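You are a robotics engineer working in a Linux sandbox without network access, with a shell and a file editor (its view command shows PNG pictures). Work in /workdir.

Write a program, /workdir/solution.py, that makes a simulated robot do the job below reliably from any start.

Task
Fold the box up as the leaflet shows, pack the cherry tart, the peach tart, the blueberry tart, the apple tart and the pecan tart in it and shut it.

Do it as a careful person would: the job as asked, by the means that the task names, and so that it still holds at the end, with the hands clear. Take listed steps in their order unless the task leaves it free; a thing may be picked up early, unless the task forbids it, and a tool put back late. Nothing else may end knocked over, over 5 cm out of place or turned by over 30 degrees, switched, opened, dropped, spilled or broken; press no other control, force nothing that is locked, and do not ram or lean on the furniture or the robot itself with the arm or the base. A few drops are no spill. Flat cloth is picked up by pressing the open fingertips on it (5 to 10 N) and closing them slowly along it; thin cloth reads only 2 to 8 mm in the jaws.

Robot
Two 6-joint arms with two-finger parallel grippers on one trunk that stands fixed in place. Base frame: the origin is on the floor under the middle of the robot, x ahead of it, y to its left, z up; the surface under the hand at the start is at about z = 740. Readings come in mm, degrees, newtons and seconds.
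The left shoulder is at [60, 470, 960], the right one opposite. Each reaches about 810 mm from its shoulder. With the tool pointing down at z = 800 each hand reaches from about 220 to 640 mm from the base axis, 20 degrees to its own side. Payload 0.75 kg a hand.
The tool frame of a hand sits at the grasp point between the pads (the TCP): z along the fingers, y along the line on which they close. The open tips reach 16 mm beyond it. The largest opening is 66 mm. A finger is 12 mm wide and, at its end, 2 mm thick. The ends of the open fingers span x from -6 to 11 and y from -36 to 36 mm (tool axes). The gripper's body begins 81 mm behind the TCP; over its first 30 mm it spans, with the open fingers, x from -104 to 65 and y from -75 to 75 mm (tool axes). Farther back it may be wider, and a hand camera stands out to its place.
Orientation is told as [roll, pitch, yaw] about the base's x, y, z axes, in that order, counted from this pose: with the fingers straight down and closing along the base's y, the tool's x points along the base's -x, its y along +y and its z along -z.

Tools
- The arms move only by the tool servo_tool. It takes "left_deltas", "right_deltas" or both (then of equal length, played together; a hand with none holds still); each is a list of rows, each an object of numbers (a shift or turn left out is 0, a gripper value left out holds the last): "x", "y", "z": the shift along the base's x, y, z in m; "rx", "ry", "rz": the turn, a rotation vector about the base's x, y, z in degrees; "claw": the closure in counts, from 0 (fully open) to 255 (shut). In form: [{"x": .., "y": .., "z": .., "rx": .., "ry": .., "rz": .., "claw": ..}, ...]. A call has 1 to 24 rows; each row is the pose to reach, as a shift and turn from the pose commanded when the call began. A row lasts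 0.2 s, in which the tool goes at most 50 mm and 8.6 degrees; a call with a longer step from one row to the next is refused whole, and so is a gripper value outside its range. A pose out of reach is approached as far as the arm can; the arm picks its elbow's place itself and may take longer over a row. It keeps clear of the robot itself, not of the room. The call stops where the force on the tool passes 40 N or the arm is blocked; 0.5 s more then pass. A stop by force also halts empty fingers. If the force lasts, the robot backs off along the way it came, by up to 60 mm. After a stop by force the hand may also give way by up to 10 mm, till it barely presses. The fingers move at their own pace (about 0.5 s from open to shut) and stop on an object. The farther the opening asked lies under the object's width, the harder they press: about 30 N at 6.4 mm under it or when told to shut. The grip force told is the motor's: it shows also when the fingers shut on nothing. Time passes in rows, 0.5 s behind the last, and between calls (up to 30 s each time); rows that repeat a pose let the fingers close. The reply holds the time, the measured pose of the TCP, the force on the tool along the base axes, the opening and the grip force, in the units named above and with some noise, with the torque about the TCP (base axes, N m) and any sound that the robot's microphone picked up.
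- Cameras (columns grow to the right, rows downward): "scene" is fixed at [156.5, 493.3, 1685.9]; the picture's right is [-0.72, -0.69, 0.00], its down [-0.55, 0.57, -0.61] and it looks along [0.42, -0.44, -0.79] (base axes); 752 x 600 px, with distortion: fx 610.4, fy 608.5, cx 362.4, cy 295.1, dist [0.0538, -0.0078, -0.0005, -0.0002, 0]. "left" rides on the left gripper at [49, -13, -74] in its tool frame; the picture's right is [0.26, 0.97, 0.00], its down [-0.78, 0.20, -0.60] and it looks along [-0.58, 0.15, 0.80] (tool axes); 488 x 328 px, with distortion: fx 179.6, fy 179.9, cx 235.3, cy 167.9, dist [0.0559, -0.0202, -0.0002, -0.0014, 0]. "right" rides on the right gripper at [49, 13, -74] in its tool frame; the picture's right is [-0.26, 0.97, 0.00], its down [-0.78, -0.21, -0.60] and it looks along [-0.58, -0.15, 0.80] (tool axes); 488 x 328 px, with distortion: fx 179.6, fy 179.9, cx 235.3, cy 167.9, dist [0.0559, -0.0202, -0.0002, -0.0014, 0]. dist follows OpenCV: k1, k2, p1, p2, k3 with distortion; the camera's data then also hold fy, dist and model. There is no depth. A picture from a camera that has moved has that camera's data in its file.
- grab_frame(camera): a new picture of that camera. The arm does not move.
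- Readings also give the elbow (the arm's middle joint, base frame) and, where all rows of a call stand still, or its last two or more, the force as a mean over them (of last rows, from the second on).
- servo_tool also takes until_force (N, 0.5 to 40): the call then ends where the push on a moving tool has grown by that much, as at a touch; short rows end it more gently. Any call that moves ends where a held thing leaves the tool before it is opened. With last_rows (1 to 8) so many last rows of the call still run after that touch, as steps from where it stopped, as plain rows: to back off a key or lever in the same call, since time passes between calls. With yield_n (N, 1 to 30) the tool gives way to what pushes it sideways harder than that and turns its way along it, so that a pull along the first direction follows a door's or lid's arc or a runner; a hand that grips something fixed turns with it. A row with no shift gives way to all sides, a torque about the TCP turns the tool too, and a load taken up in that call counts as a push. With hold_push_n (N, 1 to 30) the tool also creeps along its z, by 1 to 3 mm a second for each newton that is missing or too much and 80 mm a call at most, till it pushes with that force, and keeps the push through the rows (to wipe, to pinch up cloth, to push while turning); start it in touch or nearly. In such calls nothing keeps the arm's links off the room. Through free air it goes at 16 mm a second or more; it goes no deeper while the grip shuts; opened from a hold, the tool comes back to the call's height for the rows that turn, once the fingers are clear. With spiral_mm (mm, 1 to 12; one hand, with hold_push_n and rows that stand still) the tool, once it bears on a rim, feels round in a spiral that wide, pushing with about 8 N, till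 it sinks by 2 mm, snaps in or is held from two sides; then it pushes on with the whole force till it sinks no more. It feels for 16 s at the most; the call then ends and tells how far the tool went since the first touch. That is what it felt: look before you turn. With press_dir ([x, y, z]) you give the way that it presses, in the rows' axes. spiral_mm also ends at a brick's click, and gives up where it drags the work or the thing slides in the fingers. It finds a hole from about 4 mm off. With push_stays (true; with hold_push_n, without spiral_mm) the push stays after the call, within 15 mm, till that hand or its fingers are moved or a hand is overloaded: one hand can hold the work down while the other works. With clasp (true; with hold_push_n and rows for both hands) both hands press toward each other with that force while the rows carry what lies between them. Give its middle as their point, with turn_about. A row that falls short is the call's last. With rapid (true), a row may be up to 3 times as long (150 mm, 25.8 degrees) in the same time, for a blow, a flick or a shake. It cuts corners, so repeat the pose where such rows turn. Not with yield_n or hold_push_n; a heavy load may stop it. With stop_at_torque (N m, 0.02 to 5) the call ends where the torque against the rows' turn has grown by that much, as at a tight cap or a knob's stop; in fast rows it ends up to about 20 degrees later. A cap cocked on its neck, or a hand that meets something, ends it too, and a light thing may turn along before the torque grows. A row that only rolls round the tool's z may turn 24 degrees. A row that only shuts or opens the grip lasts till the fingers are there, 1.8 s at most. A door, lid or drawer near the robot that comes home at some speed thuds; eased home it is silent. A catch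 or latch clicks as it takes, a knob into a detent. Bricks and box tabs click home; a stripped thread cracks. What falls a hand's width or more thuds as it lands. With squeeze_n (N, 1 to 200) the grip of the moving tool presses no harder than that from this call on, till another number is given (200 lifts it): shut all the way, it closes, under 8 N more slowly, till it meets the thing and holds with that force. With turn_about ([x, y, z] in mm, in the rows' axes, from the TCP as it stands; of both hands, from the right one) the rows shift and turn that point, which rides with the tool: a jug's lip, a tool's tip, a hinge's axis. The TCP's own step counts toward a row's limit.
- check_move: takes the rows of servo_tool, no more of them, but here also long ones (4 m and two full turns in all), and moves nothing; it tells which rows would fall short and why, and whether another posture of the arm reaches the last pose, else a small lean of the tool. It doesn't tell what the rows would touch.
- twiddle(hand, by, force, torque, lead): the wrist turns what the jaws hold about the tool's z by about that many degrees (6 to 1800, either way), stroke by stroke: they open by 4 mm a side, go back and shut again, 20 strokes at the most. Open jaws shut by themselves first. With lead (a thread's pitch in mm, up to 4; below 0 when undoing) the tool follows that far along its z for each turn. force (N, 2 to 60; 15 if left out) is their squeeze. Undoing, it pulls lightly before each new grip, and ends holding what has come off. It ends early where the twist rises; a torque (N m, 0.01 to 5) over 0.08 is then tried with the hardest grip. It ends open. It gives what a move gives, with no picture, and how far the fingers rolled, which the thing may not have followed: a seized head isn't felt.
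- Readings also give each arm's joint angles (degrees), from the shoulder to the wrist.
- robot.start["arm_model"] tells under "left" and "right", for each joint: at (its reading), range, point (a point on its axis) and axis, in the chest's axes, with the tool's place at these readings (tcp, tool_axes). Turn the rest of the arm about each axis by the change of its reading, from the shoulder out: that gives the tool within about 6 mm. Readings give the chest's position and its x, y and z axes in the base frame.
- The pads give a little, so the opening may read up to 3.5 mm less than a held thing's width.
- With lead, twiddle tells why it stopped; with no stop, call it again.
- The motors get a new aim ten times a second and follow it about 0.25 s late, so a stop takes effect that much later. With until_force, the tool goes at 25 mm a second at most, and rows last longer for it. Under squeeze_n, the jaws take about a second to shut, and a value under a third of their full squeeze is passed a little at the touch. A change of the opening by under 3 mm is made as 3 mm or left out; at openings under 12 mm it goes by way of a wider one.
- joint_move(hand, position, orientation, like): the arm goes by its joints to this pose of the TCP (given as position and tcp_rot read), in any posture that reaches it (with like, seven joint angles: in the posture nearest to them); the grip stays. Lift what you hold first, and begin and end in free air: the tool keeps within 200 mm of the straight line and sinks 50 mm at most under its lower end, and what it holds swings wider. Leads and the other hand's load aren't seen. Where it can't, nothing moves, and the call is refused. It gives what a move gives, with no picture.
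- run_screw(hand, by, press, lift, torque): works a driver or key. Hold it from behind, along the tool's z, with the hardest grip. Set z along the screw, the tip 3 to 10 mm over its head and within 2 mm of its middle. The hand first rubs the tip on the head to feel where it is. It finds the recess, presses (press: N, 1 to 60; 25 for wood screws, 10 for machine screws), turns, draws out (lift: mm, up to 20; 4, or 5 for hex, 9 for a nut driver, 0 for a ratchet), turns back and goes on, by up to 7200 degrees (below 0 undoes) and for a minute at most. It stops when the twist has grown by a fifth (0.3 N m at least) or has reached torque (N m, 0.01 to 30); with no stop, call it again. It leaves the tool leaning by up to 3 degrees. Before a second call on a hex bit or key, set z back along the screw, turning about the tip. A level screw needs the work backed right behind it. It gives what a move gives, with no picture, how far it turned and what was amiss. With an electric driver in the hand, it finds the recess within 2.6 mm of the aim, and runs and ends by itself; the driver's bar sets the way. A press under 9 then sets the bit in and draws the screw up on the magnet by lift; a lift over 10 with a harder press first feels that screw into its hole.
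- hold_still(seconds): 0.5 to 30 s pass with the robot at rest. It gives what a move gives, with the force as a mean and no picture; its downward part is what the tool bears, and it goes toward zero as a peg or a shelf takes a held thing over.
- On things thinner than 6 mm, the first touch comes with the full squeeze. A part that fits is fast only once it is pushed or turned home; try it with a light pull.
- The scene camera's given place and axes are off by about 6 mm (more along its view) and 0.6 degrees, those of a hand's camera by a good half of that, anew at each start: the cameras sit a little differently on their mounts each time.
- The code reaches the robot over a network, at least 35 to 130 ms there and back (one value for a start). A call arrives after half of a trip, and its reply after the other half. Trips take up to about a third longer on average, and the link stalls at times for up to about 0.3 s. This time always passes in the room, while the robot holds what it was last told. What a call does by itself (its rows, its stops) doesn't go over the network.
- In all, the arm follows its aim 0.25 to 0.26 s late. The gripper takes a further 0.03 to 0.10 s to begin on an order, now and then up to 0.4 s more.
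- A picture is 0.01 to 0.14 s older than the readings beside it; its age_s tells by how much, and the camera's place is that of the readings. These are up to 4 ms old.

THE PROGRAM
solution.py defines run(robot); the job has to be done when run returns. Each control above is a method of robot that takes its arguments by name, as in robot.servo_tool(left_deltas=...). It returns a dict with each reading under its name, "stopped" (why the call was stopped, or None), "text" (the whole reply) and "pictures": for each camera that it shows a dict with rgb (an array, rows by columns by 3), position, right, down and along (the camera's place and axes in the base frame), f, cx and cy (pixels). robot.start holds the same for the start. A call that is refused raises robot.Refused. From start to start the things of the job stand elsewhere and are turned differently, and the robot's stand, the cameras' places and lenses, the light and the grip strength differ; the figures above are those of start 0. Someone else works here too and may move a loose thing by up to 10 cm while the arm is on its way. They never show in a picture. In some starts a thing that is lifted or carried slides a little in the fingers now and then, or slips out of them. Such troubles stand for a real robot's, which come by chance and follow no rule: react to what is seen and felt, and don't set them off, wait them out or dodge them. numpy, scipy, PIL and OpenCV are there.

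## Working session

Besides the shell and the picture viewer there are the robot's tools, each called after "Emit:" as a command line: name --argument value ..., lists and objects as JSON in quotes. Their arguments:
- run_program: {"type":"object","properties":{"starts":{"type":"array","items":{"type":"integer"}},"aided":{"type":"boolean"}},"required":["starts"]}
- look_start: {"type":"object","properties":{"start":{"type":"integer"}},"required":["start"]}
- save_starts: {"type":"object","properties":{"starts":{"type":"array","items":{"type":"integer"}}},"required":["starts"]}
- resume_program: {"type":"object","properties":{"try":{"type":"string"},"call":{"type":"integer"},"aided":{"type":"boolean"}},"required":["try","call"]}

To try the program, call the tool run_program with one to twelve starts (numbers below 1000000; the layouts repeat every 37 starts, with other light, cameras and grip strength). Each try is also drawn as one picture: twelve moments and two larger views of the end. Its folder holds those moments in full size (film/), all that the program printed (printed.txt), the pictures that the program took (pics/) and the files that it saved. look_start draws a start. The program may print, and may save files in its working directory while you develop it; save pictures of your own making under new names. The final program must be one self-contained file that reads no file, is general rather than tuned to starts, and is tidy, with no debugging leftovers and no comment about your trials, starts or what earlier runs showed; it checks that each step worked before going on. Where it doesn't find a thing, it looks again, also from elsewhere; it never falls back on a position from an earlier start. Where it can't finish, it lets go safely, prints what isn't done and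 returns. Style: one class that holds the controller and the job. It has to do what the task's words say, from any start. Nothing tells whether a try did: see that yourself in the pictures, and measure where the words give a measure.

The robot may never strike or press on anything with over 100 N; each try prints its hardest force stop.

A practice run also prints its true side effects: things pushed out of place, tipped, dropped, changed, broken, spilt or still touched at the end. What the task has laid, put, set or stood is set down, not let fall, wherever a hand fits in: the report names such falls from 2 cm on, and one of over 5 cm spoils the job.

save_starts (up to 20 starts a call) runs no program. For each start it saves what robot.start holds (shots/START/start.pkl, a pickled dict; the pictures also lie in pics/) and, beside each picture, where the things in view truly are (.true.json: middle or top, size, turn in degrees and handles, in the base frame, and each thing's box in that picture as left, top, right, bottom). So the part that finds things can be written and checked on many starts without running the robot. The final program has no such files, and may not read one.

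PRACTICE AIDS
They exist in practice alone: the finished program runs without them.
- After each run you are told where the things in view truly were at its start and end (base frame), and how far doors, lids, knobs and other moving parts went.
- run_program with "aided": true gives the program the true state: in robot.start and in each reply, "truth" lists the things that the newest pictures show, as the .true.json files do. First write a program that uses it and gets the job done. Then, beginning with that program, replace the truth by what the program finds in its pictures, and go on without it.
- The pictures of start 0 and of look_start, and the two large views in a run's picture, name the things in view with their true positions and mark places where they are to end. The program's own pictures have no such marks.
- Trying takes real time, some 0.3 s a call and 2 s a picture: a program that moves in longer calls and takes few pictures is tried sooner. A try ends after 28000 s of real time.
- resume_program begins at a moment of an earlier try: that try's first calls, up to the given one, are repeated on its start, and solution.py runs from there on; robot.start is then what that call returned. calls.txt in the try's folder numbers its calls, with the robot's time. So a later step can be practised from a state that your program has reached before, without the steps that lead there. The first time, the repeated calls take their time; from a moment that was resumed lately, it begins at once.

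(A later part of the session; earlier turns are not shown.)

```bash
cd /workdir; cat src/f_steps.py
```

```text
    # ---- Holding and shifting the box ----

    def end_of(self, hand):
        """The sign of the box's y at the end where a hand works."""
        return -1 if hand == self.front else 1

    def lengthwise(self, hand, tilt, upright=True, skew=0.0):
        """Tool axes for fingers that point along the box from the hand's own end.

        Upright jaws have one finger above the other; skew turns the fingers away from the robot."""
        azimuth = -self.end_of(hand) * (90 + skew * self.near)
        return facing(azimuth, tilt, 90 * SIDE[hand] * upright)

    def hold(self, hand, force=16.0, x=0.0, looking=True):
        """Press the box's floor on the table; once the front wall stands, from over that wall."""
        y, tilt = (10, 28) if hand == self.front and self.angles['front'] > 30 else (45, 35)
        y += 15 * (x != 0 or self.angles['front ear', 1] > 60 and hand == self.back)
        spot = vec(x, y * self.end_of(hand), CARD)
        way = self.to_base([spot, spot + 90 * Z])
        R = max((self.lengthwise(hand, tilt + more, skew=15 + 2 * more) for more in (0, -4, 4, -8, 8)),
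                key=lambda R: min(ease(hand, way, self.axes @ R), 5))
        self.press(hand, *spot[:2], R, force, looking)

    def stand_back(self, hand, distance=190.0, height=130.0):
        self.let_up(hand)
        self.travel(hand, (0, distance * self.end_of(hand), height), self.lengthwise(hand, 30), height=height)

    def stages_to(self, goal):
        """Places for the box in small steps from where it is to a goal."""
        change = vec(*goal[:2] - self.box[:2], wrap(goal[2] - self.box[2]))
        count = int(max(np.hypot(*change[:2]) / 6, abs(change[2]) / 2, 4))
        return [self.box + change * min(step / count, 1) for step in range(1, count + 3)]

    def slide_blank(self, goal):
        """Slide the blank over the table under two hands that press on it."""
        spots, turns = {self.front: -120 * Y, self.back: 150 * Y}, {}
        for hand in HANDS:
            self.let_up(hand)
        for hand, spot in spots.items():
            way = [in_base(box, spot + height * Z) for box in (self.box, goal) for height in (0, 90)]
            self.press(hand, *spot[:2], self.axes.T @ easy_axes(hand, way, range(10, 43, 4)), 7)
        for hand in HANDS:
            spots[hand], turns[hand] = vec(*self.aimed(hand)[:2], CARD + 1), self.arms[hand].goal[1]
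        rows = {hand: [] for hand in HANDS}
        for box in self.stages_to(goal):
            shifts = {hand: in_base(box, spot) - self.to_base(spot) for hand, spot in spots.items()}
            self.set_frame(*box)
            for hand, shift in shifts.items():
                rows[hand].append(self.rows(hand, spots[hand], self.axes.T @ turns[hand])[-1])
                rows[hand][-1].force = 2.8 * shift / (np.linalg.norm(shift) + 0.5) - 7 * Z
        self.play(rows)
        for hand in HANDS:
            self.let_up(hand)

    def slide_tray(self, goal):
        """Slide the box over the table by its locked front wall."""
        hand, grip = self.front, vec(0, -91.5, 42)
        R = self.lengthwise(hand, 4)
        self.make_way(hand)
        self.let_up(hand)
        self.approach(hand, grip, R, GRASP, 34, height=100)
        self.move(hand, grip, tip=GRASP, opening=0, least=6, squeeze_n=20)
        rows = []
        for box in self.stages_to(goal):
            self.set_frame(*box)
            rows.append(self.rows(hand, grip + 2 * Z, R, GRASP)[-1])
        self.play({hand: rows})
        self.attempt(hand, grip, tip=GRASP)
        self.release(hand, 34)

    def shift(self, x, y, skew):
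        """Bring the box to a place, square to the robot but for a skew that turns its front end inward."""
        goal = vec(x, y, 90 + (90 + skew) * self.near)
        for attempt in range(3):
            if np.hypot(*self.box[:2] - goal[:2]) < 12 and abs(wrap(goal[2] - self.box[2])) < 3:
                return
            if self.angles['front'] < 10:
                self.slide_blank(goal)
            else:
                self.slide_tray(goal)
            self.inspect(self.front)
        self.expect(np.hypot(*self.box[:2] - goal[:2]) < 25, 'the box does not slide to its place')

    def make_way(self, hand):
        """Take the other hand away from the box, unless it is clear of it."""
        other = HANDS[hand == 'left']
        if abs(self.aimed(other)[1]) < 180 or self.aimed(other)[2] < 50:
            self.stand_back(other, 200 if other == self.front else 400, self.headroom() + 15)

    def choose_lane(self, front_end, back_end, best):
        """Choose the y at which to keep the box, so that its ends stay clear of the tarts and their boards."""
        def merit(y):
            places = [(middle[:2] - (400, y)) * -self.near for middle in self.tarts.values()]
            room = [np.linalg.norm(place - np.clip(place, (-110, front_end), (110, back_end))) for place in places]
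            return min([70, *room]) - abs(y * self.near - best) / 20

        self.lane = max(np.arange(-20, 141, 5) * self.near, key=merit)

    def slip_beneath(self, hand, x, y):
        """Get a lower finger under a flat panel's edge while the other hand tips the box up by a side."""
        other, k, end = HANDS[hand == 'left'], self.near, self.end_of(hand)
        low, R = (3, SIDE[hand], 16), self.lengthwise(other, 32, upright=False)
        self.stand_back(hand, abs(y) + 20, 80)
        self.let_up(other)
        grip, pivot, tipped = vec(91.5 * k, -30 * end, 34), vec(-91.5 * k, 0, 0), about_y(-7 * k)
        self.approach(other, grip + 45 * Z, R, GRASP, 56, height=85)
        self.travel(hand, (x, y + 12 * end, 14), self.lengthwise(hand, 42), low, WIDE, height=60)
        self.move(other, grip, tip=GRASP, step=15)
        self.move(other, grip, tip=GRASP, opening=0, least=4)
        self.move(other, pivot + tipped @ (grip - pivot), tipped @ R, GRASP, step=5)
        self.move(hand, [(x, y + 10 * end, 5), (x, y - 8 * end, 5), (x, y - 15 * end, 11)], tip=low, step=5)
        self.attempt(other, grip, R, GRASP, step=5)
        self.move(other, grip, tip=GRASP, opening=50, least=2)
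        self.hold(other, looking=False)
        return low

    # ---- Folding ----

    def lift_ear(self, k):
        """Pick a flat front ear up by friction on its edge and get the lower finger under it."""
        hand, ear, edge = self.front, ('front ear', k), (113 * k, -152.2)
        low = (3, SIDE[hand], 16)
        for attempt in range(6):
            spot, height = vec(edge[0], edge[1] - 1, 0), 11 if attempt and self.aimed(hand)[2] < 80 else 80
            self.approach(hand, spot - 5 * Y + 11 * Z, self.lengthwise(hand, 9), low, WIDE, height)
            self.move(hand, spot - 5 * Y + 3 * Z, tip=low, step=3)
            spot[2] = self.touch_down(hand, low)
            self.move(hand, spot, tip=low, step=1)
            self.move(hand, spot, tip=low, force=3.5 * Y, least=4)
            self.move(hand, spot + 2 * Z, tip=low, step=0.3)
            arc = [spot + 58.7 * vec(0, 1 - cos(a), sin(a)) for a in np.linspace(5, 32, 5)]
            self.move(hand, arc, tip=low, force=vec(0, 2.6, -1), step=1.7)
            self.wait(1)
            self.move(hand, spot + vec(0, -12, 20), self.lengthwise(hand, 30), low, force=(0, 0, 0), step=5)
            self.angles[ear] = 8
            self.look(hand, ear)
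            if self.angles[ear] > 5:
                self.move(hand, spot + vec(0, -12, 20), self.lengthwise(hand, 30), low)
                self.move(hand, spot + vec((0, -7, 6), (0, -4, 2), (0, 5, 2), (0, 12, 5)), tip=low, step=3)
                return low
        raise RuntimeError('an ear cannot be picked up')

    def start_side(self, k):
        """Raise a side by its front ear until it stays a little up."""
        hand, side, ear = self.front, ('side', k), ('front ear', k)
        low = self.lift_ear(k)
        bend = 56 if k == self.near else 50
        R = self.lengthwise(hand, 90 - bend) @ about_y(-10 * k * self.near)
        turns = np.arange(0, 51, 5)
        grips = [on_panel(ear, {side: a, ear: bend}, 118 * k, -135) for a in turns]
        axes = np.array([folded(side, {side: a})[0] @ R for a in turns])
        self.move(hand, [on_panel(ear, {ear: a}, 118 * k, -130, 0) for a in (15, 30, 40)], tip=low, step=6)
        self.move(hand, grips[0], R, GRASP, opening=0, step=5)
        self.move(hand, grips[1:], axes[1:], GRASP, step=5)
        self.wait(2)
        self.move(hand, grips[-1], tip=GRASP, opening=40, least=3)
        self.move(hand, grips[-1] - 45 * axes[-1][:, 2] + 20 * Z, tip=GRASP, step=12)
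        self.angles.update({side: 22, ear: 30})

    def flatten_ear(self, k):
        """Press a front ear back, as it would land on the front wall when its side goes over."""
        hand, side, ear = self.front, ('side', k), ('front ear', k)
        spot = on_panel(ear, {side: self.angles[side] - 3}, 103 * k, -140, CARD)
        self.travel(hand, spot + vec(0, 10, 45), self.lengthwise(hand, 25), opening=0, height=70)
        self.move(hand, [spot + vec(0, 3, 15), spot], step=5)
        self.move(hand, spot, force=(0, 0, -3), least=3)
        self.let_up(hand)
        self.angles.update({side: 15, ear: 10})
        self.look(hand, side, ear)

    def overfold_side(self, k):
        """Push a side far over and keep it there, so that it springs back to upright."""
        hand, side, inward = self.front, ('side', k), -k * X
        R, outer = about_y(4 * k) @ self.lengthwise(hand, 25, upright=False), (8, -k, 16)

        def rim(a):
            return np.maximum(on_panel(side, {side: a}, 139.8 * k, -65, 0) + vec(-k, 0, -12), (-200, -200, 2))

        def face(a):
            return on_panel(side, {side: a}, 127 * k, -65, 0)

        start = self.angles[side]
        self.approach(hand, rim(start) - 7 * inward, R, outer, WIDE, height=70)
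        self.move(hand, rim(start), tip=outer, force=1.5 * inward, step=2)
        self.move(hand, [rim(a) for a in np.linspace(start + 4, max(75, start + 8), 9)], tip=outer, step=2.5)
        self.move(hand, [face(a) for a in np.linspace(90, 145, 7)], tip=outer, step=4,
                  force=9 * (inward * sin(150) + Z * cos(150)))
        self.wait(12)
        self.move(hand, [face(a) for a in range(140, 89, -10)] + [(106 * k, -65, 42), (108 * k, -65, 80)],
                  tip=outer, force=(0, 0, 0), step=10)
        self.angles.update({side: 90, ('front ear', k): -8, ('back ear', k): -20})
        self.look(hand, side, ('front ear', k), ('back ear', k))

    def fold_side(self, k):
        side, ear = ('side', k), ('front ear', k)
        self.shift(412 if k == self.near else 378, self.lane, 4)
        if self.angles[side] < 10:
            self.hold(self.back, x=55 * k)
            self.start_side(k)
        for attempt in range(2):
            if self.angles[side] < 40 and self.angles[ear] > 15:
                self.flatten_ear(k)
        if 10 <= self.angles[side] < 80:
            self.hold(self.back)
            self.overfold_side(k)
        self.expect(self.angles[side] >= 80, 'a side does not stand')

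    def fold_ear(self, hand, k):
        """Sweep an ear in with one finger and keep it there past the right angle."""
        end, other = self.end_of(hand), HANDS[hand == 'left']
        ear, outer = ('front ear' if end < 0 else 'back ear', k), (3, k * end, 16)
        R = self.lengthwise(hand, 42 if k != self.near and end > 0 else 32, upright=False)

        def spot(a, r=40.0):
            return vec(k * (94 - r * sin(a)), end * (93.5 + r * cos(a)), 16)

        turns = np.linspace(-30, 140, 12)
        self.shift(392, self.lane, 1)
        if not np.any(self.arms[other].force):
            self.stand_back(hand)
            self.hold(other, 10)
        self.approach(hand, spot(-55, 44), about_y(2 * k) @ R, outer, WIDE, height=70)
        self.move(hand, [spot(a) for a in turns], np.array([about_y(k * min(2, 12 - a / 6)) @ R for a in turns]),
                  outer, np.interp(turns, (30, 90), (WIDE, 30)), step=8)
        self.wait(5)
        self.move(hand, [spot(120), spot(100), spot(80), spot(72) + 60 * Z], tip=outer, step=15)
        self.angles[ear] = 87
        self.look(hand, ear)
        self.expect(self.angles[ear] > 76, 'an ear does not stay in')

    def raise_front(self):
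        hand = self.front
        low = self.slip_beneath(hand, 20 * self.near, -196.8)
        turns = np.arange(10, 91, 10)
        arc = [on_panel('inner', {'front': a, 'top': a / 12, 'inner': a / 12}, (20 - a / 5) * self.near, -177, 0)
               for a in turns]
        self.move(hand, arc, np.array([self.lengthwise(hand, max(42 - a / 4, 28)) for a in turns]), low, step=8)
        self.wait(3)
        self.move(hand, [(0, -135, 85), (0, -160, 125)], tip=low, step=12)
        self.angles.update(front=50, top=1, inner=1)
        self.inspect(hand, 'front', 'inner')
        self.expect(self.angles['front'] > 35, 'the front wall does not stay up')

    def roll_front(self):
        """Roll the inner wall over the ears with the upper finger, while the lower one backs the front wall."""
        hand = self.front
        high, low = (3, -SIDE[hand], 16), (3, SIDE[hand], 16)
        if self.angles['top'] + self.angles['inner'] < 45:
            turns, reaches = np.linspace(26, 159, 12), np.full(12, -189)
            self.move(hand, [(0, -190, 125), (0, -185, 65)], self.lengthwise(hand, 28), high, 24, step=20)
            self.move(hand, [(0, -150, 72), (0, -125, 81), (0, -100, 86)], tip=high, step=8)
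        else:
            turns, reaches = np.linspace(110, 159, 5), np.linspace(-180, -187, 5)
            self.travel(hand, (0, -140, 34), self.lengthwise(hand, 58), low, WIDE, height=110)
            self.move(hand, (0, -100, 34), tip=low, force=3 * Y, step=6)
            self.move(hand, (0, -100, 32), self.lengthwise(hand, 22), low, 42, step=4)
        tilts = np.interp(turns, (90, 150), (28, -20))
        arc = np.array([on_panel('inner', {'front': 90, 'top': min(0.8 * a, 95), 'inner': a - min(0.8 * a, 95)},
                                 0, y, 0) for a, y in zip(turns, reaches)])
        gapes = np.where(tilts > 0, (arc[:, 1] + 99) / cos(tilts),
                         (arc[:, 1] + 99) * cos(tilts) + (arc[:, 2] - 50) * sin(tilts))
        self.attempt(hand, arc, np.array([self.lengthwise(hand, t) for t in tilts]), high, np.maximum(gapes, 24),
                     force=(0, -1, -3), step=5)
        self.lock_front()
        self.release(hand, np.clip(self.state[hand + '_opening'] + 20, 40, WIDE))
        self.move(hand, (0, -92, 64), step=15)
        self.check_front()

    def lock_front(self):
        """Pinch the rolled wall and work its inner layer down until the tabs click."""
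        hand, self.clicked = self.front, False
        for push in (10, 14, 18):
            # Jaws that lean back lift the wall as they close, so that its tabs slide over the floor.
            self.attempt(hand, (0, -88, 18), self.lengthwise(hand, -20), (3, -SIDE[hand], 16), 19, (0, 0, 0),
                         step=1.5, least=8, squeeze_n=25)
            self.attempt(hand, self.aimed(hand), opening=0, least=6, squeeze_n=13)
            self.attempt(hand, (0, -93, 25), self.lengthwise(hand, -3), step=3)
            self.attempt(hand, (0, -93, 21), force=(0, 0, -push), step=1, least=6)
            if self.clicked or self.state[hand + '_opening'] > 14:
                return
            self.release(hand, 24)

    def seat_front(self):
        """Press the rolled wall down, so that its tabs go home."""
        hand = self.front
        self.travel(hand, (0, -89, 60), self.lengthwise(hand, 4, upright=False), opening=0)
        self.attempt(hand, (0, -89, 51.5), step=3)
        self.attempt(hand, (0, -89, 51.5), force=(0, 0, -24), least=10)
        self.let_up(hand)
        self.check_front()

    def check_front(self):
        """See how the rolled wall stands.  Its narrow top cannot be made out, but goes with the rest."""
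        self.angles.update(front=89, top=87, inner=92)
        self.inspect(self.front, 'front', 'inner')
        if self.angles['front'] < 80:
            self.angles.update(top=45, inner=60)
            self.inspect(self.front, 'front', 'inner')

    def fold_front(self):
        def rolled():
            return self.angles['front'] > 80 and self.angles['top'] + self.angles['inner'] > 160

        if self.angles['front'] < 35:
            self.shift(392, self.lane, 1)
            self.raise_front()
        if not np.any(self.arms[self.back].force):
            self.hold(self.back, looking=False)
        if not rolled():
            self.roll_front()
        if rolled():
            self.seat_front()
        self.expect(rolled(), 'the front wall does not lock')

    def wing_grip(self, k, angles):
        """Place and axes for a pinch on the front end of a wing."""
        wing = ('wing', k)
        flat = facing(-90 - 21 * k, 90, 90 * SIDE[self.back] * k * self.near)
        return on_panel(wing, angles, 117 * k, 299), folded(wing, angles)[0] @ flat

    def follow(self, hand, poses, **how):
        self.move(hand, [pose[0] for pose in poses], np.array([pose[1] for pose in poses]), GRASP, **how)

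    def raise_back(self):
        """Lift the lid by its near wing and stand the back wall up.  The wing stays in the fingers."""
        hand, k = self.back, self.near
        low = self.slip_beneath(hand, 110 * k, 312.6)
        self.move(hand, [on_panel(('wing', k), {'back': 0.6 * a, 'lid': 0.4 * a}, 112 * k, 290, 0)
                         for a in range(8, 41, 8)], tip=low, step=10)
        self.follow(hand, [self.wing_grip(k, {'back': 32, 'lid': 18})], opening=0, step=6)
        self.follow(hand, [self.wing_grip(k, {'back': 32 + 58 * t, 'lid': 18 - 15 * t})
                           for t in np.linspace(0.1, 1, 10)], step=12)
        self.wait(6)
        self.follow(hand, [self.wing_grip(k, {'back': a, 'lid': 0}) for a in (80, 70, 60)], step=15)
        self.angles.update(back=60, lid=0)

    def turn_wing(self, k):
        """Turn a pinched wing over, lower the lid and let go."""
        hand, wing = self.back, ('wing', k)
        start = vec(self.angles['back'], self.angles['lid'], 0)
        self.follow(hand, [self.wing_grip(k, dict(zip(('back', 'lid', wing), angles)))
                           for angles in np.linspace(start, (60, 0, 130), 14)[1:]], step=12)
        self.wait(4)
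        back = [self.wing_grip(k, {'back': 60 - 15 * t, 'lid': -6 * t, wing: 130 - 45 * t})
                for t in np.linspace(0.2, 1, 5)]
        self.follow(hand, back, step=12)
        self.move(hand, back[-1][0], tip=GRASP, opening=44, least=3)
        self.move(hand, back[-1][0] - 100 * back[-1][1][:, 2], tip=GRASP, step=15)
        self.angles.update({wing: 75, 'back': 36, 'lid': -1})
        self.look(hand, 'back', 'lid', wing)

    def squeeze_wing(self, k):
        """Squeeze a wing down on the lid between the jaws, so that it springs back to just past upright."""
        hand, wing = self.back, ('wing', k)
        roll = -SIDE[hand]
        under, rest = (3, -roll, 16), dict(self.angles)
        lifted = {'back': rest['back'] + 8, 'lid': rest['lid'] + 6}

        def pose(angles, lean, y=292.0, below=1.0):
            return (on_panel('lid', angles, 63.5 * k, y, -below),
                    folded(wing, {**angles, wing: 180 - lean})[0] @ facing(-90, 90, 90 * roll))

        def follow(poses, **how):
            self.move(hand, [p[0] for p in poses], np.array([p[1] for p in poses]), under, **how)

        leans, gapes = (50, 35, 15, 0, 0), (64, 48, 35, 25, 13)
        self.swing(hand, *pose(rest, 65, 400, 28), under, WIDE)
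        follow([pose(rest, 65, below=28), pose(lifted, 65, below=5)], step=15)
        follow([pose(lifted, lean) for lean in leans], opening=gapes, step=5)
        self.wait(7)
        follow([pose(lifted, lean) for lean in leans[-2::-1]] + [pose(rest, 55, below=28)],
               opening=(*gapes[-2::-1], WIDE), step=12)
        follow([pose(rest, 55, 400, 28)], step=20)
        self.angles.update({wing: 91, 'lid': max(rest['lid'], 3)})
        self.inspect(hand, 'back', 'lid', wing)

    def take(self, hand, grip):
        """Come along the fingers to a grip on a panel that stands free, and pinch it."""
        point, R = grip()
        self.travel(hand, point - 75 * R[:, 2], R, GRASP, WIDE, height=point[2] + 75)
        self.look(hand, 'back', 'lid')
        point, R = grip()
        self.follow(hand, [(point - 45 * R[:, 2], R), (point, R)], step=15)
        self.move(hand, point, tip=GRASP, opening=0, least=4)

    def fold_wing(self, k):
        wing = ('wing', k)
        self.shift(*(400, self.lane, 8) if k == self.near else (365, 0, 0))
        if self.angles['back'] < 15:
            self.raise_back()
            self.turn_wing(k)
        elif not np.any(self.arms[self.front].force):
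            self.hold(self.front)
        if self.angles[wing] < 55:
            self.take(self.back, lambda: self.wing_grip(k, self.angles))
            self.turn_wing(k)
        for attempt in range(2):
            if 55 <= self.angles[wing] < 86:
                self.squeeze_wing(k)
        self.expect(self.angles[wing] > 83, 'a wing does not stand')

    def fold_flap(self):
        hand = self.back

        def grip(angles):
            return on_panel('flap', angles, 0, 360), folded('flap', angles)[0] @ self.lengthwise(hand, 90)

        if not np.any(self.arms[self.front].force):
            self.hold(self.front)
        self.take(hand, lambda: grip(self.angles))
        poses = [grip({**self.angles, 'flap': a}) for a in np.linspace(self.angles['flap'] + 10, 100, 10)]
        self.follow(hand, poses, step=12)
        self.wait(3)
        self.follow(hand, poses[-2:4:-1], step=15)
        self.move(hand, poses[5][0], tip=GRASP, opening=40, least=3)
        self.move(hand, poses[5][0] - 60 * poses[5][1][:, 2], tip=GRASP, step=15)
        self.angles['flap'] = 55
        self.look(hand, 'back', 'lid', 'flap')
        self.expect(self.angles['flap'] > 42, 'the flap does not stay bent')
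```

```bash
cd /workdir; cat src/g_pack.py src/h_shut.py src/j_job.py src/z_dev.py
```

```text
    # ---- Packing ----

    def crossing(self, hand):
        """The height at which a hand goes to and from the box."""
        return self.headroom() + 15 if hand == self.back else 90

    def holds_tart(self, hand):
        return self.arms[hand].opening == 0 and 30 < self.state[hand + '_opening'] < 56

    def count_in(self, hand, name):
        """Take a tart for packed if a hand sees one more in the box than there was."""
        sightings = sight_tarts(self.shoot(hand), self.belief(), vec(*self.box[:2], IN_BOX), 70)
        for middle in name_tarts(sightings, FILLINGS).values():
            place = self.to_box(middle)[:2]
            if np.abs(place).max() < 75 and all(np.linalg.norm(place - other) > 30 for other in self.packed.values()):
                self.packed[name] = place
                return True
        return False

    def hover(self, hand, middle, above, tilt, height=0.0):
        """Bring the open fingers over a tart and take a picture."""
        way = (middle, vec(*middle[:2], TABLE + max(self.crossing(hand), 140)))
        point = self.to_box(middle) + above * Z
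        self.travel(hand, point, self.axes.T @ easy_axes(hand, way, range(tilt, 42, 3)), HELD, WIDE, max(height, point[2]))
        return self.shoot(hand)

    def pick(self, hand, name, tilt):
        """Find a tart from above, take it gently by its rim and lift it."""
        middle = self.tarts.pop(name)
        shot = self.hover(hand, middle, 120, tilt, self.crossing(hand))
        places = [place for _, _, place in sight_tarts(shot, self.belief(), middle, 120)
                  if np.abs(self.to_box(place)[:2]).max() > 95
                  and all(np.linalg.norm(place - other) > 25 for other in self.tarts.values())]
        self.expect(places, 'it is not where it was')
        middle = min(places, key=lambda place: np.linalg.norm(place - middle))
        shot = self.hover(hand, middle, 45, tilt)
        ray = camera_pose(shot, self.belief())[0] - middle
        for height in (ON_BOARD, ON_TABLE):
            share, middle, by_size = measure_tart(shot, self.belief(), name, middle + ray * (height - middle[2]) / ray[2])
            if by_size[2] > height - 5:
                break
        self.expect(share > 0.5, 'it is not where it was')
        point = self.to_box(middle)
        self.move(hand, [point + 15 * Z, point], tip=HELD, step=10)
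        self.move(hand, point, tip=HELD, opening=0, least=8, squeeze_n=3.5)
        self.move(hand, point + 40 * Z, tip=HELD, step=12)
        self.expect(self.holds_tart(hand), 'it is not in the fingers')

    def put(self, hand, slot):
        """Carry the tart in the fingers level to the box, and set it down on its floor."""
        point, tilt = vec(*slot, IN_BOX - TABLE + 1.5), np.degrees(np.arccos(-self.arms[hand].goal[1][2, 2]))
        R = self.lengthwise(hand, tilt, upright=False)
        self.travel(hand, (*slot, 90), R, HELD, height=self.crossing(hand))
        self.glance(hand)
        self.expect(self.holds_tart(hand), 'it has slipped from the fingers')
        self.attempt(hand, [(*slot, 80), point + 15 * Z, point], R, HELD, step=10)
        self.release(hand, 58)
        self.move(hand, (*slot, 90), tip=HELD, step=15)

    def free_slot(self, hand):
        """A place in the box with room for a tart: the middle, or else one at the hand's own end."""
        def merit(slot):
            room = min([52, *(np.linalg.norm(slot - other) for other in self.packed.values())])
            return room, not np.any(slot), slot[1] * self.end_of(hand)

        return max(SLOTS, key=merit)

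    def pack(self, name):
        self.shift(405, self.lane, 0)
        if name not in self.tarts:
            self.make_way(self.front)
            self.inspect(self.front)
            if self.count_in(self.front, name):
                return
            self.spot_tarts([shot for view in TART_VIEWS for shot in self.view(*view)] + [self.shoot('scene')])
        self.expect(name in self.tarts, 'it cannot be found')
        hand = HANDS[int(self.tarts[name][1] < 0)]
        slot = self.free_slot(hand)
        tilt = max(range(12, 40, 3), key=lambda tilt: min(4, ease(
            hand, [self.to_base((*slot, 10))], self.axes @ self.lengthwise(hand, tilt, upright=False))))
        self.make_way(hand)
        self.pick(hand, name, tilt)
        self.put(hand, slot)
        self.expect(self.count_in(hand, name), 'it is not seen in the box')

    # ---- Shutting ----

    def swing_lid(self):
        """Push the lid most of the way over, while the other hand keeps the box from sliding."""
        front, back = self.front, self.back
        rest = vec(self.angles['back'] - 10, self.angles['lid'])

        def behind(wall, lid, y=250.0):
            return on_panel('lid', {'back': wall, 'lid': lid}, 0, y, -1)

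        self.let_up(front)
        self.travel(front, (0, -112, 30), self.lengthwise(front, 56), opening=0, height=110)
        self.move(front, (0, -100, 30), step=6)
        self.travel(back, behind(*rest, 360), self.lengthwise(back, 72), opening=0, height=220)
        self.move(back, [behind(*a) for a in np.linspace((*rest, 295), (82, max(6, rest[1]), 250), 7)], step=15)
        self.move(back, [behind(86, a) for a in np.linspace(max(6, rest[1]) + 8, 66, 8)],
                  np.array([self.lengthwise(back, t) for t in np.linspace(70, 50, 8)]), step=10)
        self.angles.update(back=86, lid=68)

    def tuck_flap(self):
        """Take the lid's corner between the fingers, push the flap in, lower the lid and press it home."""
        front, back = self.front, self.back
        high = (3, -SIDE[front], 16)

        def corner(*stages, above=0.0, **how):
            points, turns, gapes = [], [], []
            for lid, flap in stages:
                angles = {'back': 88, 'lid': lid, 'flap': flap}
                top = on_panel('lid', angles, 0, 303, 0)
                span = top - on_panel('flap', angles, 0, 356, 0)
                points.append(top + above * Z)
                turns.append(self.lengthwise(front, heading(span[1:])))
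                gapes.append(np.linalg.norm(span))
            return self.rows(front, points, np.array(turns), high, gapes, **how)

        self.move(front, [(0, -165, 60), (0, -165, 160)], step=25)
        flap = self.angles['flap']
        self.play({front: corner((66, flap), above=30, step=25)})
        self.glance(front, 'lid')
        self.play({front: corner((66, flap), (72, flap), step=5)})
        self.move(back, self.aimed(back) + vec(0, 15, 25), step=10)
        self.move(back, [(0, 120, 100), (0, 120, 40)], self.lengthwise(back, 40), step=25)
        stand = vec(0, 100, 40)
        self.move(back, stand, step=5)
        rows = corner((72, 70), (72, 88), (73, 108), force=(0, 1.7, 0), step=7)
        self.play({front: rows, back: self.rows(back, stand, force=(0, -1.7, 0), least=len(rows))})
        self.play({front: corner((77, 106), (85, 102), step=3)})
        top = self.aimed(front, high)
        rows = self.rows(front, [top, top], np.array([self.lengthwise(front, t) for t in (33, 12)]), high, (34, 60),
                         force=(0, 0, 0), step=4)
        self.play({front: rows, back: self.rows(back, stand + 3 * Y, force=(0, 0, 0), least=len(rows))})
        self.move(front, (0, -61.5, 51), tip=high, step=3, least=8)
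        self.wait(6)
        self.move(back, self.aimed(back) + vec(0, 25, 25), force=(0, 0, 0), step=8)
        self.stand_back(back)
        self.angles.update(back=89, lid=91, flap=89)
        self.inspect(front, 'back', 'lid')

    def shut(self):
        self.shift(405, self.lane, 0)
        self.swing_lid()
        self.tuck_flap()
        self.expect(self.angles['back'] + self.angles['lid'] > 175, 'the lid does not stay shut')

    # ---- The job ----

    def stages(self):
        """What is to be done, in its order: its name, the step, and the panels that the step may leave anywhere."""
        yield 'find the blank', self.survey, None
        self.choose_lane(-235, 369, 50)
        ways = (-self.near, self.near)
        for k in ways:
            yield 'raise a side', partial(self.fold_side, k), (('side', k), ('front ear', k), ('back ear', k))
        for hand, ear in ((self.front, 'front ear'), (self.back, 'back ear')):
            for k in ways:
                yield 'turn an ear in', partial(self.fold_ear, hand, k), (('side', k), (ear, k))
        yield 'lock the front wall', self.fold_front, ('front', 'inner')
        for k in ways[::-1]:
            yield 'fold a wing of the lid', partial(self.fold_wing, k), ('back', 'lid', ('wing', k))
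        yield "fold the lid's flap", self.fold_flap, ('back', 'lid', 'flap')
        self.choose_lane(-130, 315, 20)
        for name in FILLINGS:
            yield f'pack the {name} tart', partial(self.pack, name), ('back', 'lid')
        yield 'shut the box', self.shut, ('back', 'lid', 'flap')

    def let_go(self):
        """Set down what a hand carries, open both, draw them back along their fingers and lift them clear."""
        for hand in HANDS:
            if self.holds_tart(hand):
                self.attempt(hand, (*self.aimed(hand)[:2], 8), step=5, until_force=8)
            self.release(hand, min(self.state[hand + '_opening'] + 20, WIDE))
            here, along = self.aimed(hand), self.pose(hand)[1][:, 2] @ self.axes
            if here[2] < self.headroom():
                back = here - 40 * along * (1, 1, along[2] < 0)
                self.attempt(hand, [back, (*back[:2], max(back[2], self.headroom()))], step=15)

    def withdraw(self):
        self.let_go()
        for hand, side in SIDE.items():
            self.travel(hand, self.to_box(vec(380, 330 * side, TABLE + 250)), self.axes.T @ facing(0, 0, 0), height=250)

    def achieve(self, name, step, panels):
        """Do a step; where it fails, let go, see how things stand and try again."""
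        for attempt in range(4):
            try:
                if attempt:
                    self.let_go()
                if attempt and panels is not None:
                    self.inspect(self.back if 'lid' in panels else self.front, *panels)
                step()
                return True
            except (RuntimeError, self.robot.Refused) as trouble:
                print(f'Trying to {name}: {trouble}.')
        return False

    def run(self):
        for hand in HANDS:
            self.take_over(hand)
        stages = self.stages()
        for name, step, panels in stages:
            if not self.achieve(name, step, panels):
                print('Not done:', ', '.join(dict.fromkeys([name, *(stage[0] for stage in stages)])))
                break
        self.achieve('withdraw', self.withdraw, None)

import builtins,pickle,traceback
np.set_printoptions(precision=1,suppress=True,linewidth=200)
OUT=open('out.txt','w')
def print(*a,**k): builtins.print(*a,**k,file=OUT,flush=True)
NAMES={'front':'front wall','top':'wall top','inner':'inner wall','back':'back wall','lid':'lid','flap':'lid flap'}
for s_,n_ in ((-1,'left'),(1,'right')):
    for k_,m_ in (('side','side'),('front ear','front ear'),('back ear','back ear'),('wing','lid wing')): NAMES[k_,s_]=n_+' '+m_
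SHORT={k:(k if isinstance(k,str) else {'side':'S','front ear':'FE','back ear':'BE','wing':'W'}[k[0]]+'-+'[k[1]>0]) for k in NAMES}
class Logged:
    def __init__(s,r): s.r=r;s.start=r.start;s.Refused=r.Refused;s.log=[];s.job=None;s.truth={};s.marks=[]
    def __getattr__(s,name):
        f=getattr(s.r,name)
        def call(**k):
            r=f(**k);j=s.job
            if name=='grab_frame': s.truth.update({t['name']:t for t in r.get('truth') or []})
            s.log.append(dict(kind='pic' if name=='grab_frame' else name,r={a:v for a,v in (j.state if name=='grab_frame' else r).items() if a not in('pictures','truth')},
                pics={c:{a:v for a,v in p.items() if a!='rgb'} for c,p in r.get('pictures',{}).items()} if name=='grab_frame' else {},truth=r.get('truth') if name=='grab_frame' else None,
                arms={h:dict(vars(a)) for h,a in j.arms.items()},belief=j.belief(),where=where()))
            for l in r.get('text','').split('\n'):
                if 'heard' in l or 'out of reach' in l: print(f'   !{len(s.log)}',where(),l[:110])
            if r.get('stopped'): print(f'   !{len(s.log)}',where(),r['stopped'][:70])
            return r
        return call
def where():
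    f=[f for f in traceback.extract_stack() if f.name not in('call','where','send','play','move','attempt','swing','travel','take_over','follow','shoot','glance','look','wait','<listcomp>','<genexpr>','approach','press','expect')][-1];return f'{f.name}:{f.lineno}'
def true_frame(truth):
    T={t['name'][4:]:t for t in truth or []};A=[];B=[]
    if '' in T: A.append((0,0));B.append(T['']['centre'][:2])
    for n,p in {'left side':(-91.5,0),'right side':(91.5,0),'front wall':(0,-96.5),'back wall':(0,96.5)}.items():
        if n in T: A.append(p);B.append(T[n]['pivot'][:2])
    if len(A)<2: return (*B[0],T['']['yaw']) if '' in T else None
    A=np.array(A,float);B=np.array(B);a=A-A.mean(0);c=B-B.mean(0)
    yaw=heading(((a*c).sum(),(a[:,0]*c[:,1]-a[:,1]*c[:,0]).sum()));return (*(B.mean(0)-about_z(yaw)[:2,:2]@A.mean(0)),yaw)
def true_angles(truth):
    T={t['name'][4:]:t for t in truth or []};A={k:T[n]['now'] for k,n in NAMES.items() if n in T};f=true_frame(truth)
    if 'flap' in A and 'back' in A and 'lid' not in A and f:
        d=(vec(*T['lid flap']['pivot'])-vec(f[0],f[1],TABLE))@about_z(f[2])-on_panel('back',A,0,145);A['lid']=wrap(heading(d[1:])-A['back'])
    return A
def plain(o):
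    if isinstance(o,np.ndarray): return ('A',o.tolist())
    if isinstance(o,SimpleNamespace): return ('N',plain(vars(o)))
    if isinstance(o,dict): return {k:plain(v) for k,v in o.items() if k not in('pictures','truth','robot')}
    if isinstance(o,(tuple,list)): return ('T',[plain(v) for v in o])
    return o.item() if isinstance(o,np.generic) else o
def unplain(o):
    if isinstance(o,dict): return {k:unplain(v) for k,v in o.items()}
    if isinstance(o,tuple): return np.array(o[1]) if o[0]=='A' else SimpleNamespace(**unplain(o[1])) if o[0]=='N' else tuple(unplain(v) for v in o[1])
    return o
_track=track;SHARES=[]
def track(*a):
    r=_track(*a);SHARES.append('%.2f'%r[1]);return r
class Dev(BoxJob):
    def glance(s,hand,*panels):
        s.robot.truth={};SHARES.clear();old=s.box;ok=super().glance(hand,*panels);s.robot.log[-2]['panels']=panels;T=list(s.robot.truth.values());f=true_frame(T);A=true_angles(T)
        d=lambda b:'(%.0f %.0f %.0f)'%(*s.to_box(vec(*b[:2],0))[:2],wrap(b[2]-s.box[2]))
        tl=[t['tilt'] for t in T if t['name']=='box' and t['tilt']]
        print(f'[{len(s.robot.log)-1} {hand[0]} {where().split(":")[0]}]','/'.join(SHARES),'' if ok else 'FAIL','was'+d(old),*(['true'+d(f)] if f else []),*(['tilt',*tl] if tl else []),
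              *[f'{SHORT[p]}={s.angles[p]:.0f}'+(f'/{A[p]:.0f}' if p in A else '') for p in NAMES if p in panels or (p in A and p!='top' and abs(A[p]-s.angles[p])>7)]);return ok
    def show(s,h,tip=TIP,tag=''):
        print(f'#{len(s.robot.log)} {h[0]} {tag} goal',s.aimed(h,tip),'err',s.place(h,tip)-s.aimed(h,tip),'F',np.round(vec(*s.state[h+'_force'])@s.axes).astype(int),'op',s.state[h+'_opening'])
    def probe(s,tag=''):
        s.robot.truth={};s.shoot(s.front);s.shoot('scene');T=list(s.robot.truth.values());f=true_frame(T);A=true_angles(T)
        print(f'<{len(s.robot.log)-1}>',tag,*([np.r_[s.to_box(vec(*f[:2],0))[:2],wrap(f[2]-s.box[2])]] if f else []),*[f'{SHORT[p]}={A[p]:.0f}' for p in getattr(s,'watch',NAMES) if p in A],'err',s.place(s.front)-s.aimed(s.front),'F',s.push(s.front).round(),'op',s.state[s.front+'_opening'],s.state[s.front+'_grasp_force'])
    def count_in(s,hand,name):
        s.robot.truth={};ok=super().count_in(hand,name);t=s.robot.truth.get(name+' tart');print('   in box',ok and s.packed[name],t and s.to_box(vec(*t['centre'])));return ok
    def take_over(s,hand):
        if not STATE or s.robot.log: super().take_over(hand)
    def survey(s):
        super().survey();print('box',s.box,'bias',*[a.bias for a in s.arms.values()],'tarts',{k[:3]:v[:2].round().astype(int).tolist() for k,v in s.tarts.items()})
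    def achieve(s,name,step,panels):
        s.stage=getattr(s,'stage',-1)+1
        if s.stage<FIRST: return True
        if s.stage>LAST: raise KeyboardInterrupt
        s.robot.marks.append((s.stage,len(s.robot.log),plain(vars(s))));print(f'== {s.stage} {name} call {len(s.robot.log)} t {s.state["time_s"]:.0f} box',s.box.round(),'lane',s.lane)
        return super().achieve(name,step,panels)
    def expect(s,c,complaint):
        if not c: print('   EXPECT',where())
        super().expect(c,complaint)
FIRST,LAST,STATE=0,99,None
def run(robot):
    r=Logged(robot);j=Dev(r);r.job=j
    if STATE: vars(j).update(unplain(STATE));j.stage=-1;j.set_frame(*j.box)
    try: globals().get('experiment',Dev.run)(j)
    except KeyboardInterrupt: pass
    except Exception as e: print('EXC',repr(e),*[f'\n  {f.name}: {f.line[:130]}' for f in traceback.extract_tb(e.__traceback__)][-4:])
    print('time',j.state['time_s'],'calls',len(r.log));pickle.dump(r.log,open('log.pkl','wb'));pickle.dump(r.marks,open('marks.pkl','wb'))
```

```bash
cd /workdir; ls runs | tail -20; cat tools/lg.py; ls runs/064* | head -30
```

```text
058_start16
059_start16
059_start4
059_start8
060_start0
060_start16
061_start23
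061_start3
061_start4
061_start8
062_start3
063_start3
064_start1
064_start13
064_start15
064_start17
064_start27
064_start30
064_start7
064_start9
"lg.py run a b : calls with aim, error, force, opening"
import sys;a=sys.argv[1:];exec(open('tools/vl.py').read());L=load(a[0]);np.set_printoptions(precision=0,suppress=True)
prev=None
for i in range(int(a[1])-1,min(int(a[2]),len(L))):
    e=L[i];B=e['belief'];o=[]
    if e['kind']=='pic': continue
    for h in HANDS:
        A=e['arms'][h]
        if prev is None or np.abs(A['goal'][0]-prev['arms'][h]['goal'][0]).max()>.01 or A['opening']!=prev['arms'][h]['opening'] or np.abs(A['force']-prev['arms'][h]['force']).max()>.01 or 'all' in a:
            p,R=forward(h,qof(e['r'],h)+B['bias',h]);M=about_z(B['box'][2]);g=A['goal'][0]+A['goal'][1]@TIP
            o.append(f"{h[0]} {(g-vec(*B['box'][:2],740))@M} err {((p+R@TIP-g)@M).round(1).tolist()} F {vec(*e['r'][h+'_force'])@M} op {A['opening']:.0f}/{e['r'][h+'_opening']} g {e['r'][h+'_grasp_force']}")
    prev=e
    if o and(len(a)<4 or a[3]=='all' or a[3] in e['where']): print(i+1,e['where'],*o)
runs/064_start1:
calls.txt
film
film.png
log.pkl
marks.pkl
out.txt
pics
printed.txt
solution.py

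runs/064_start13:
calls.txt
film
film.png
log.pkl
marks.pkl
out.txt
pics
printed.txt
solution.py

runs/064_start15:
calls.txt
film
film.png
log.pkl
marks.pkl
out.txt
pics
```

```bash
cd /workdir; grep -n -B8 -A10 "40 N\|force" runs/064_start7/out.txt | head -70; grep -n -B6 -A6 "force" runs/064_start27/out.txt | head -40
```

```text
7-[72 l slide_blank] 0.99  was(-1 -0 0) true(4 4 0)
8-[79 r slide_blank] 0.98  was(-1 -1 0) true(3 3 0)
9-[91 l inspect] 0.99  was(2 1 -1) true(4 4 -0)
10-[95 r hold] 0.99  was(-1 -0 -0) true(3 4 -0)
11-[101 l lift_ear] 0.99  was(0 1 0) true(4 4 -0)
12-[116 l lift_ear] 0.98  was(1 -0 0) true(4 4 -0) FE-=15/15
13-[132 l flatten_ear] 0.98  was(0 0 -0) true(3 4 -0) S-=18/17 FE-=9/9
14-[141 l overfold_side] 0.99  was(1 -1 0) true(5 4 -0)
15:   !147 overfold_side:1125 stopped in row 11 (right hand): the force on the tool passed its limit
16-Trying to raise a side: the left hand was stopped.
17-[158 l inspect] 0.96  was(-38 -10 -6) true(4 4 -0) S-=63/63 FE-=11/10 BE-=-0/0
18-[161 l slide_blank] 0.99  was(1 -0 0) true(5 3 -0)
19-[167 r slide_blank] 0.95  was(-2 -1 0) true(3 3 0)
20-[179 l inspect] 0.96  was(-4 -0 -3) true(5 4 -0)
21-[183 r hold] 0.98  was(-2 -1 -0) true(3 3 -0)
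22-[189 l overfold_side] 0.98  was(2 1 0) true(5 4 -0)
23-[197 l overfold_side] 0.82  was(-2 0 -1) true(5 4 0) S-=94/95 FE-=-8/-40 BE-=-39/-40
24-== 2 raise a side call 198 t 304 box [372. -20. 188.] lane -20
25-[203 l slide_blank] 0.92  was(-1 1 -0) true(4 4 0) FE-=-8/-40
13-[117 r hold] 0.89  was(-1 -0 0) true(6 -3 1)
14-[123 l lift_ear] 0.94  was(-0 -0 -0) true(7 -3 1)
15-[139 l lift_ear] 0.95  was(-1 -1 0) true(6 -3 1) FE-=5/6
16-[155 l lift_ear] 0.96  was(-0 0 0) true(5 -3 1) FE-=18/20
17-[171 l flatten_ear] 0.96  was(0 0 0) true(6 -2 1) S-=18/18 FE-=8/9
18-[180 l overfold_side] 0.94  was(-1 -4 0) true(8 -3 1)
19:   !186 overfold_side:1125 stopped in row 13 (right hand): the force on the tool passed its limit
20-Trying to raise a side: the left hand was stopped.
21-[197 l inspect] 0.81  was(-46 -12 -7) true(7 -3 1) S-=61/61 FE-=11/9 BE-=48/0
22-[200 l slide_blank] 0.98  was(-1 0 0) true(6 -2 1) BE-=48/0
23-[206 r slide_blank] 0.94  was(0 -2 -0) true(6 -4 1) BE-=48/0
24-[218 l inspect] 0.92  was(-5 -4 -0) true(6 -3 1) BE-=48/0
25-[222 r hold] 0.92  was(-1 -1 0) true(5 -4 1) BE-=48/0
```

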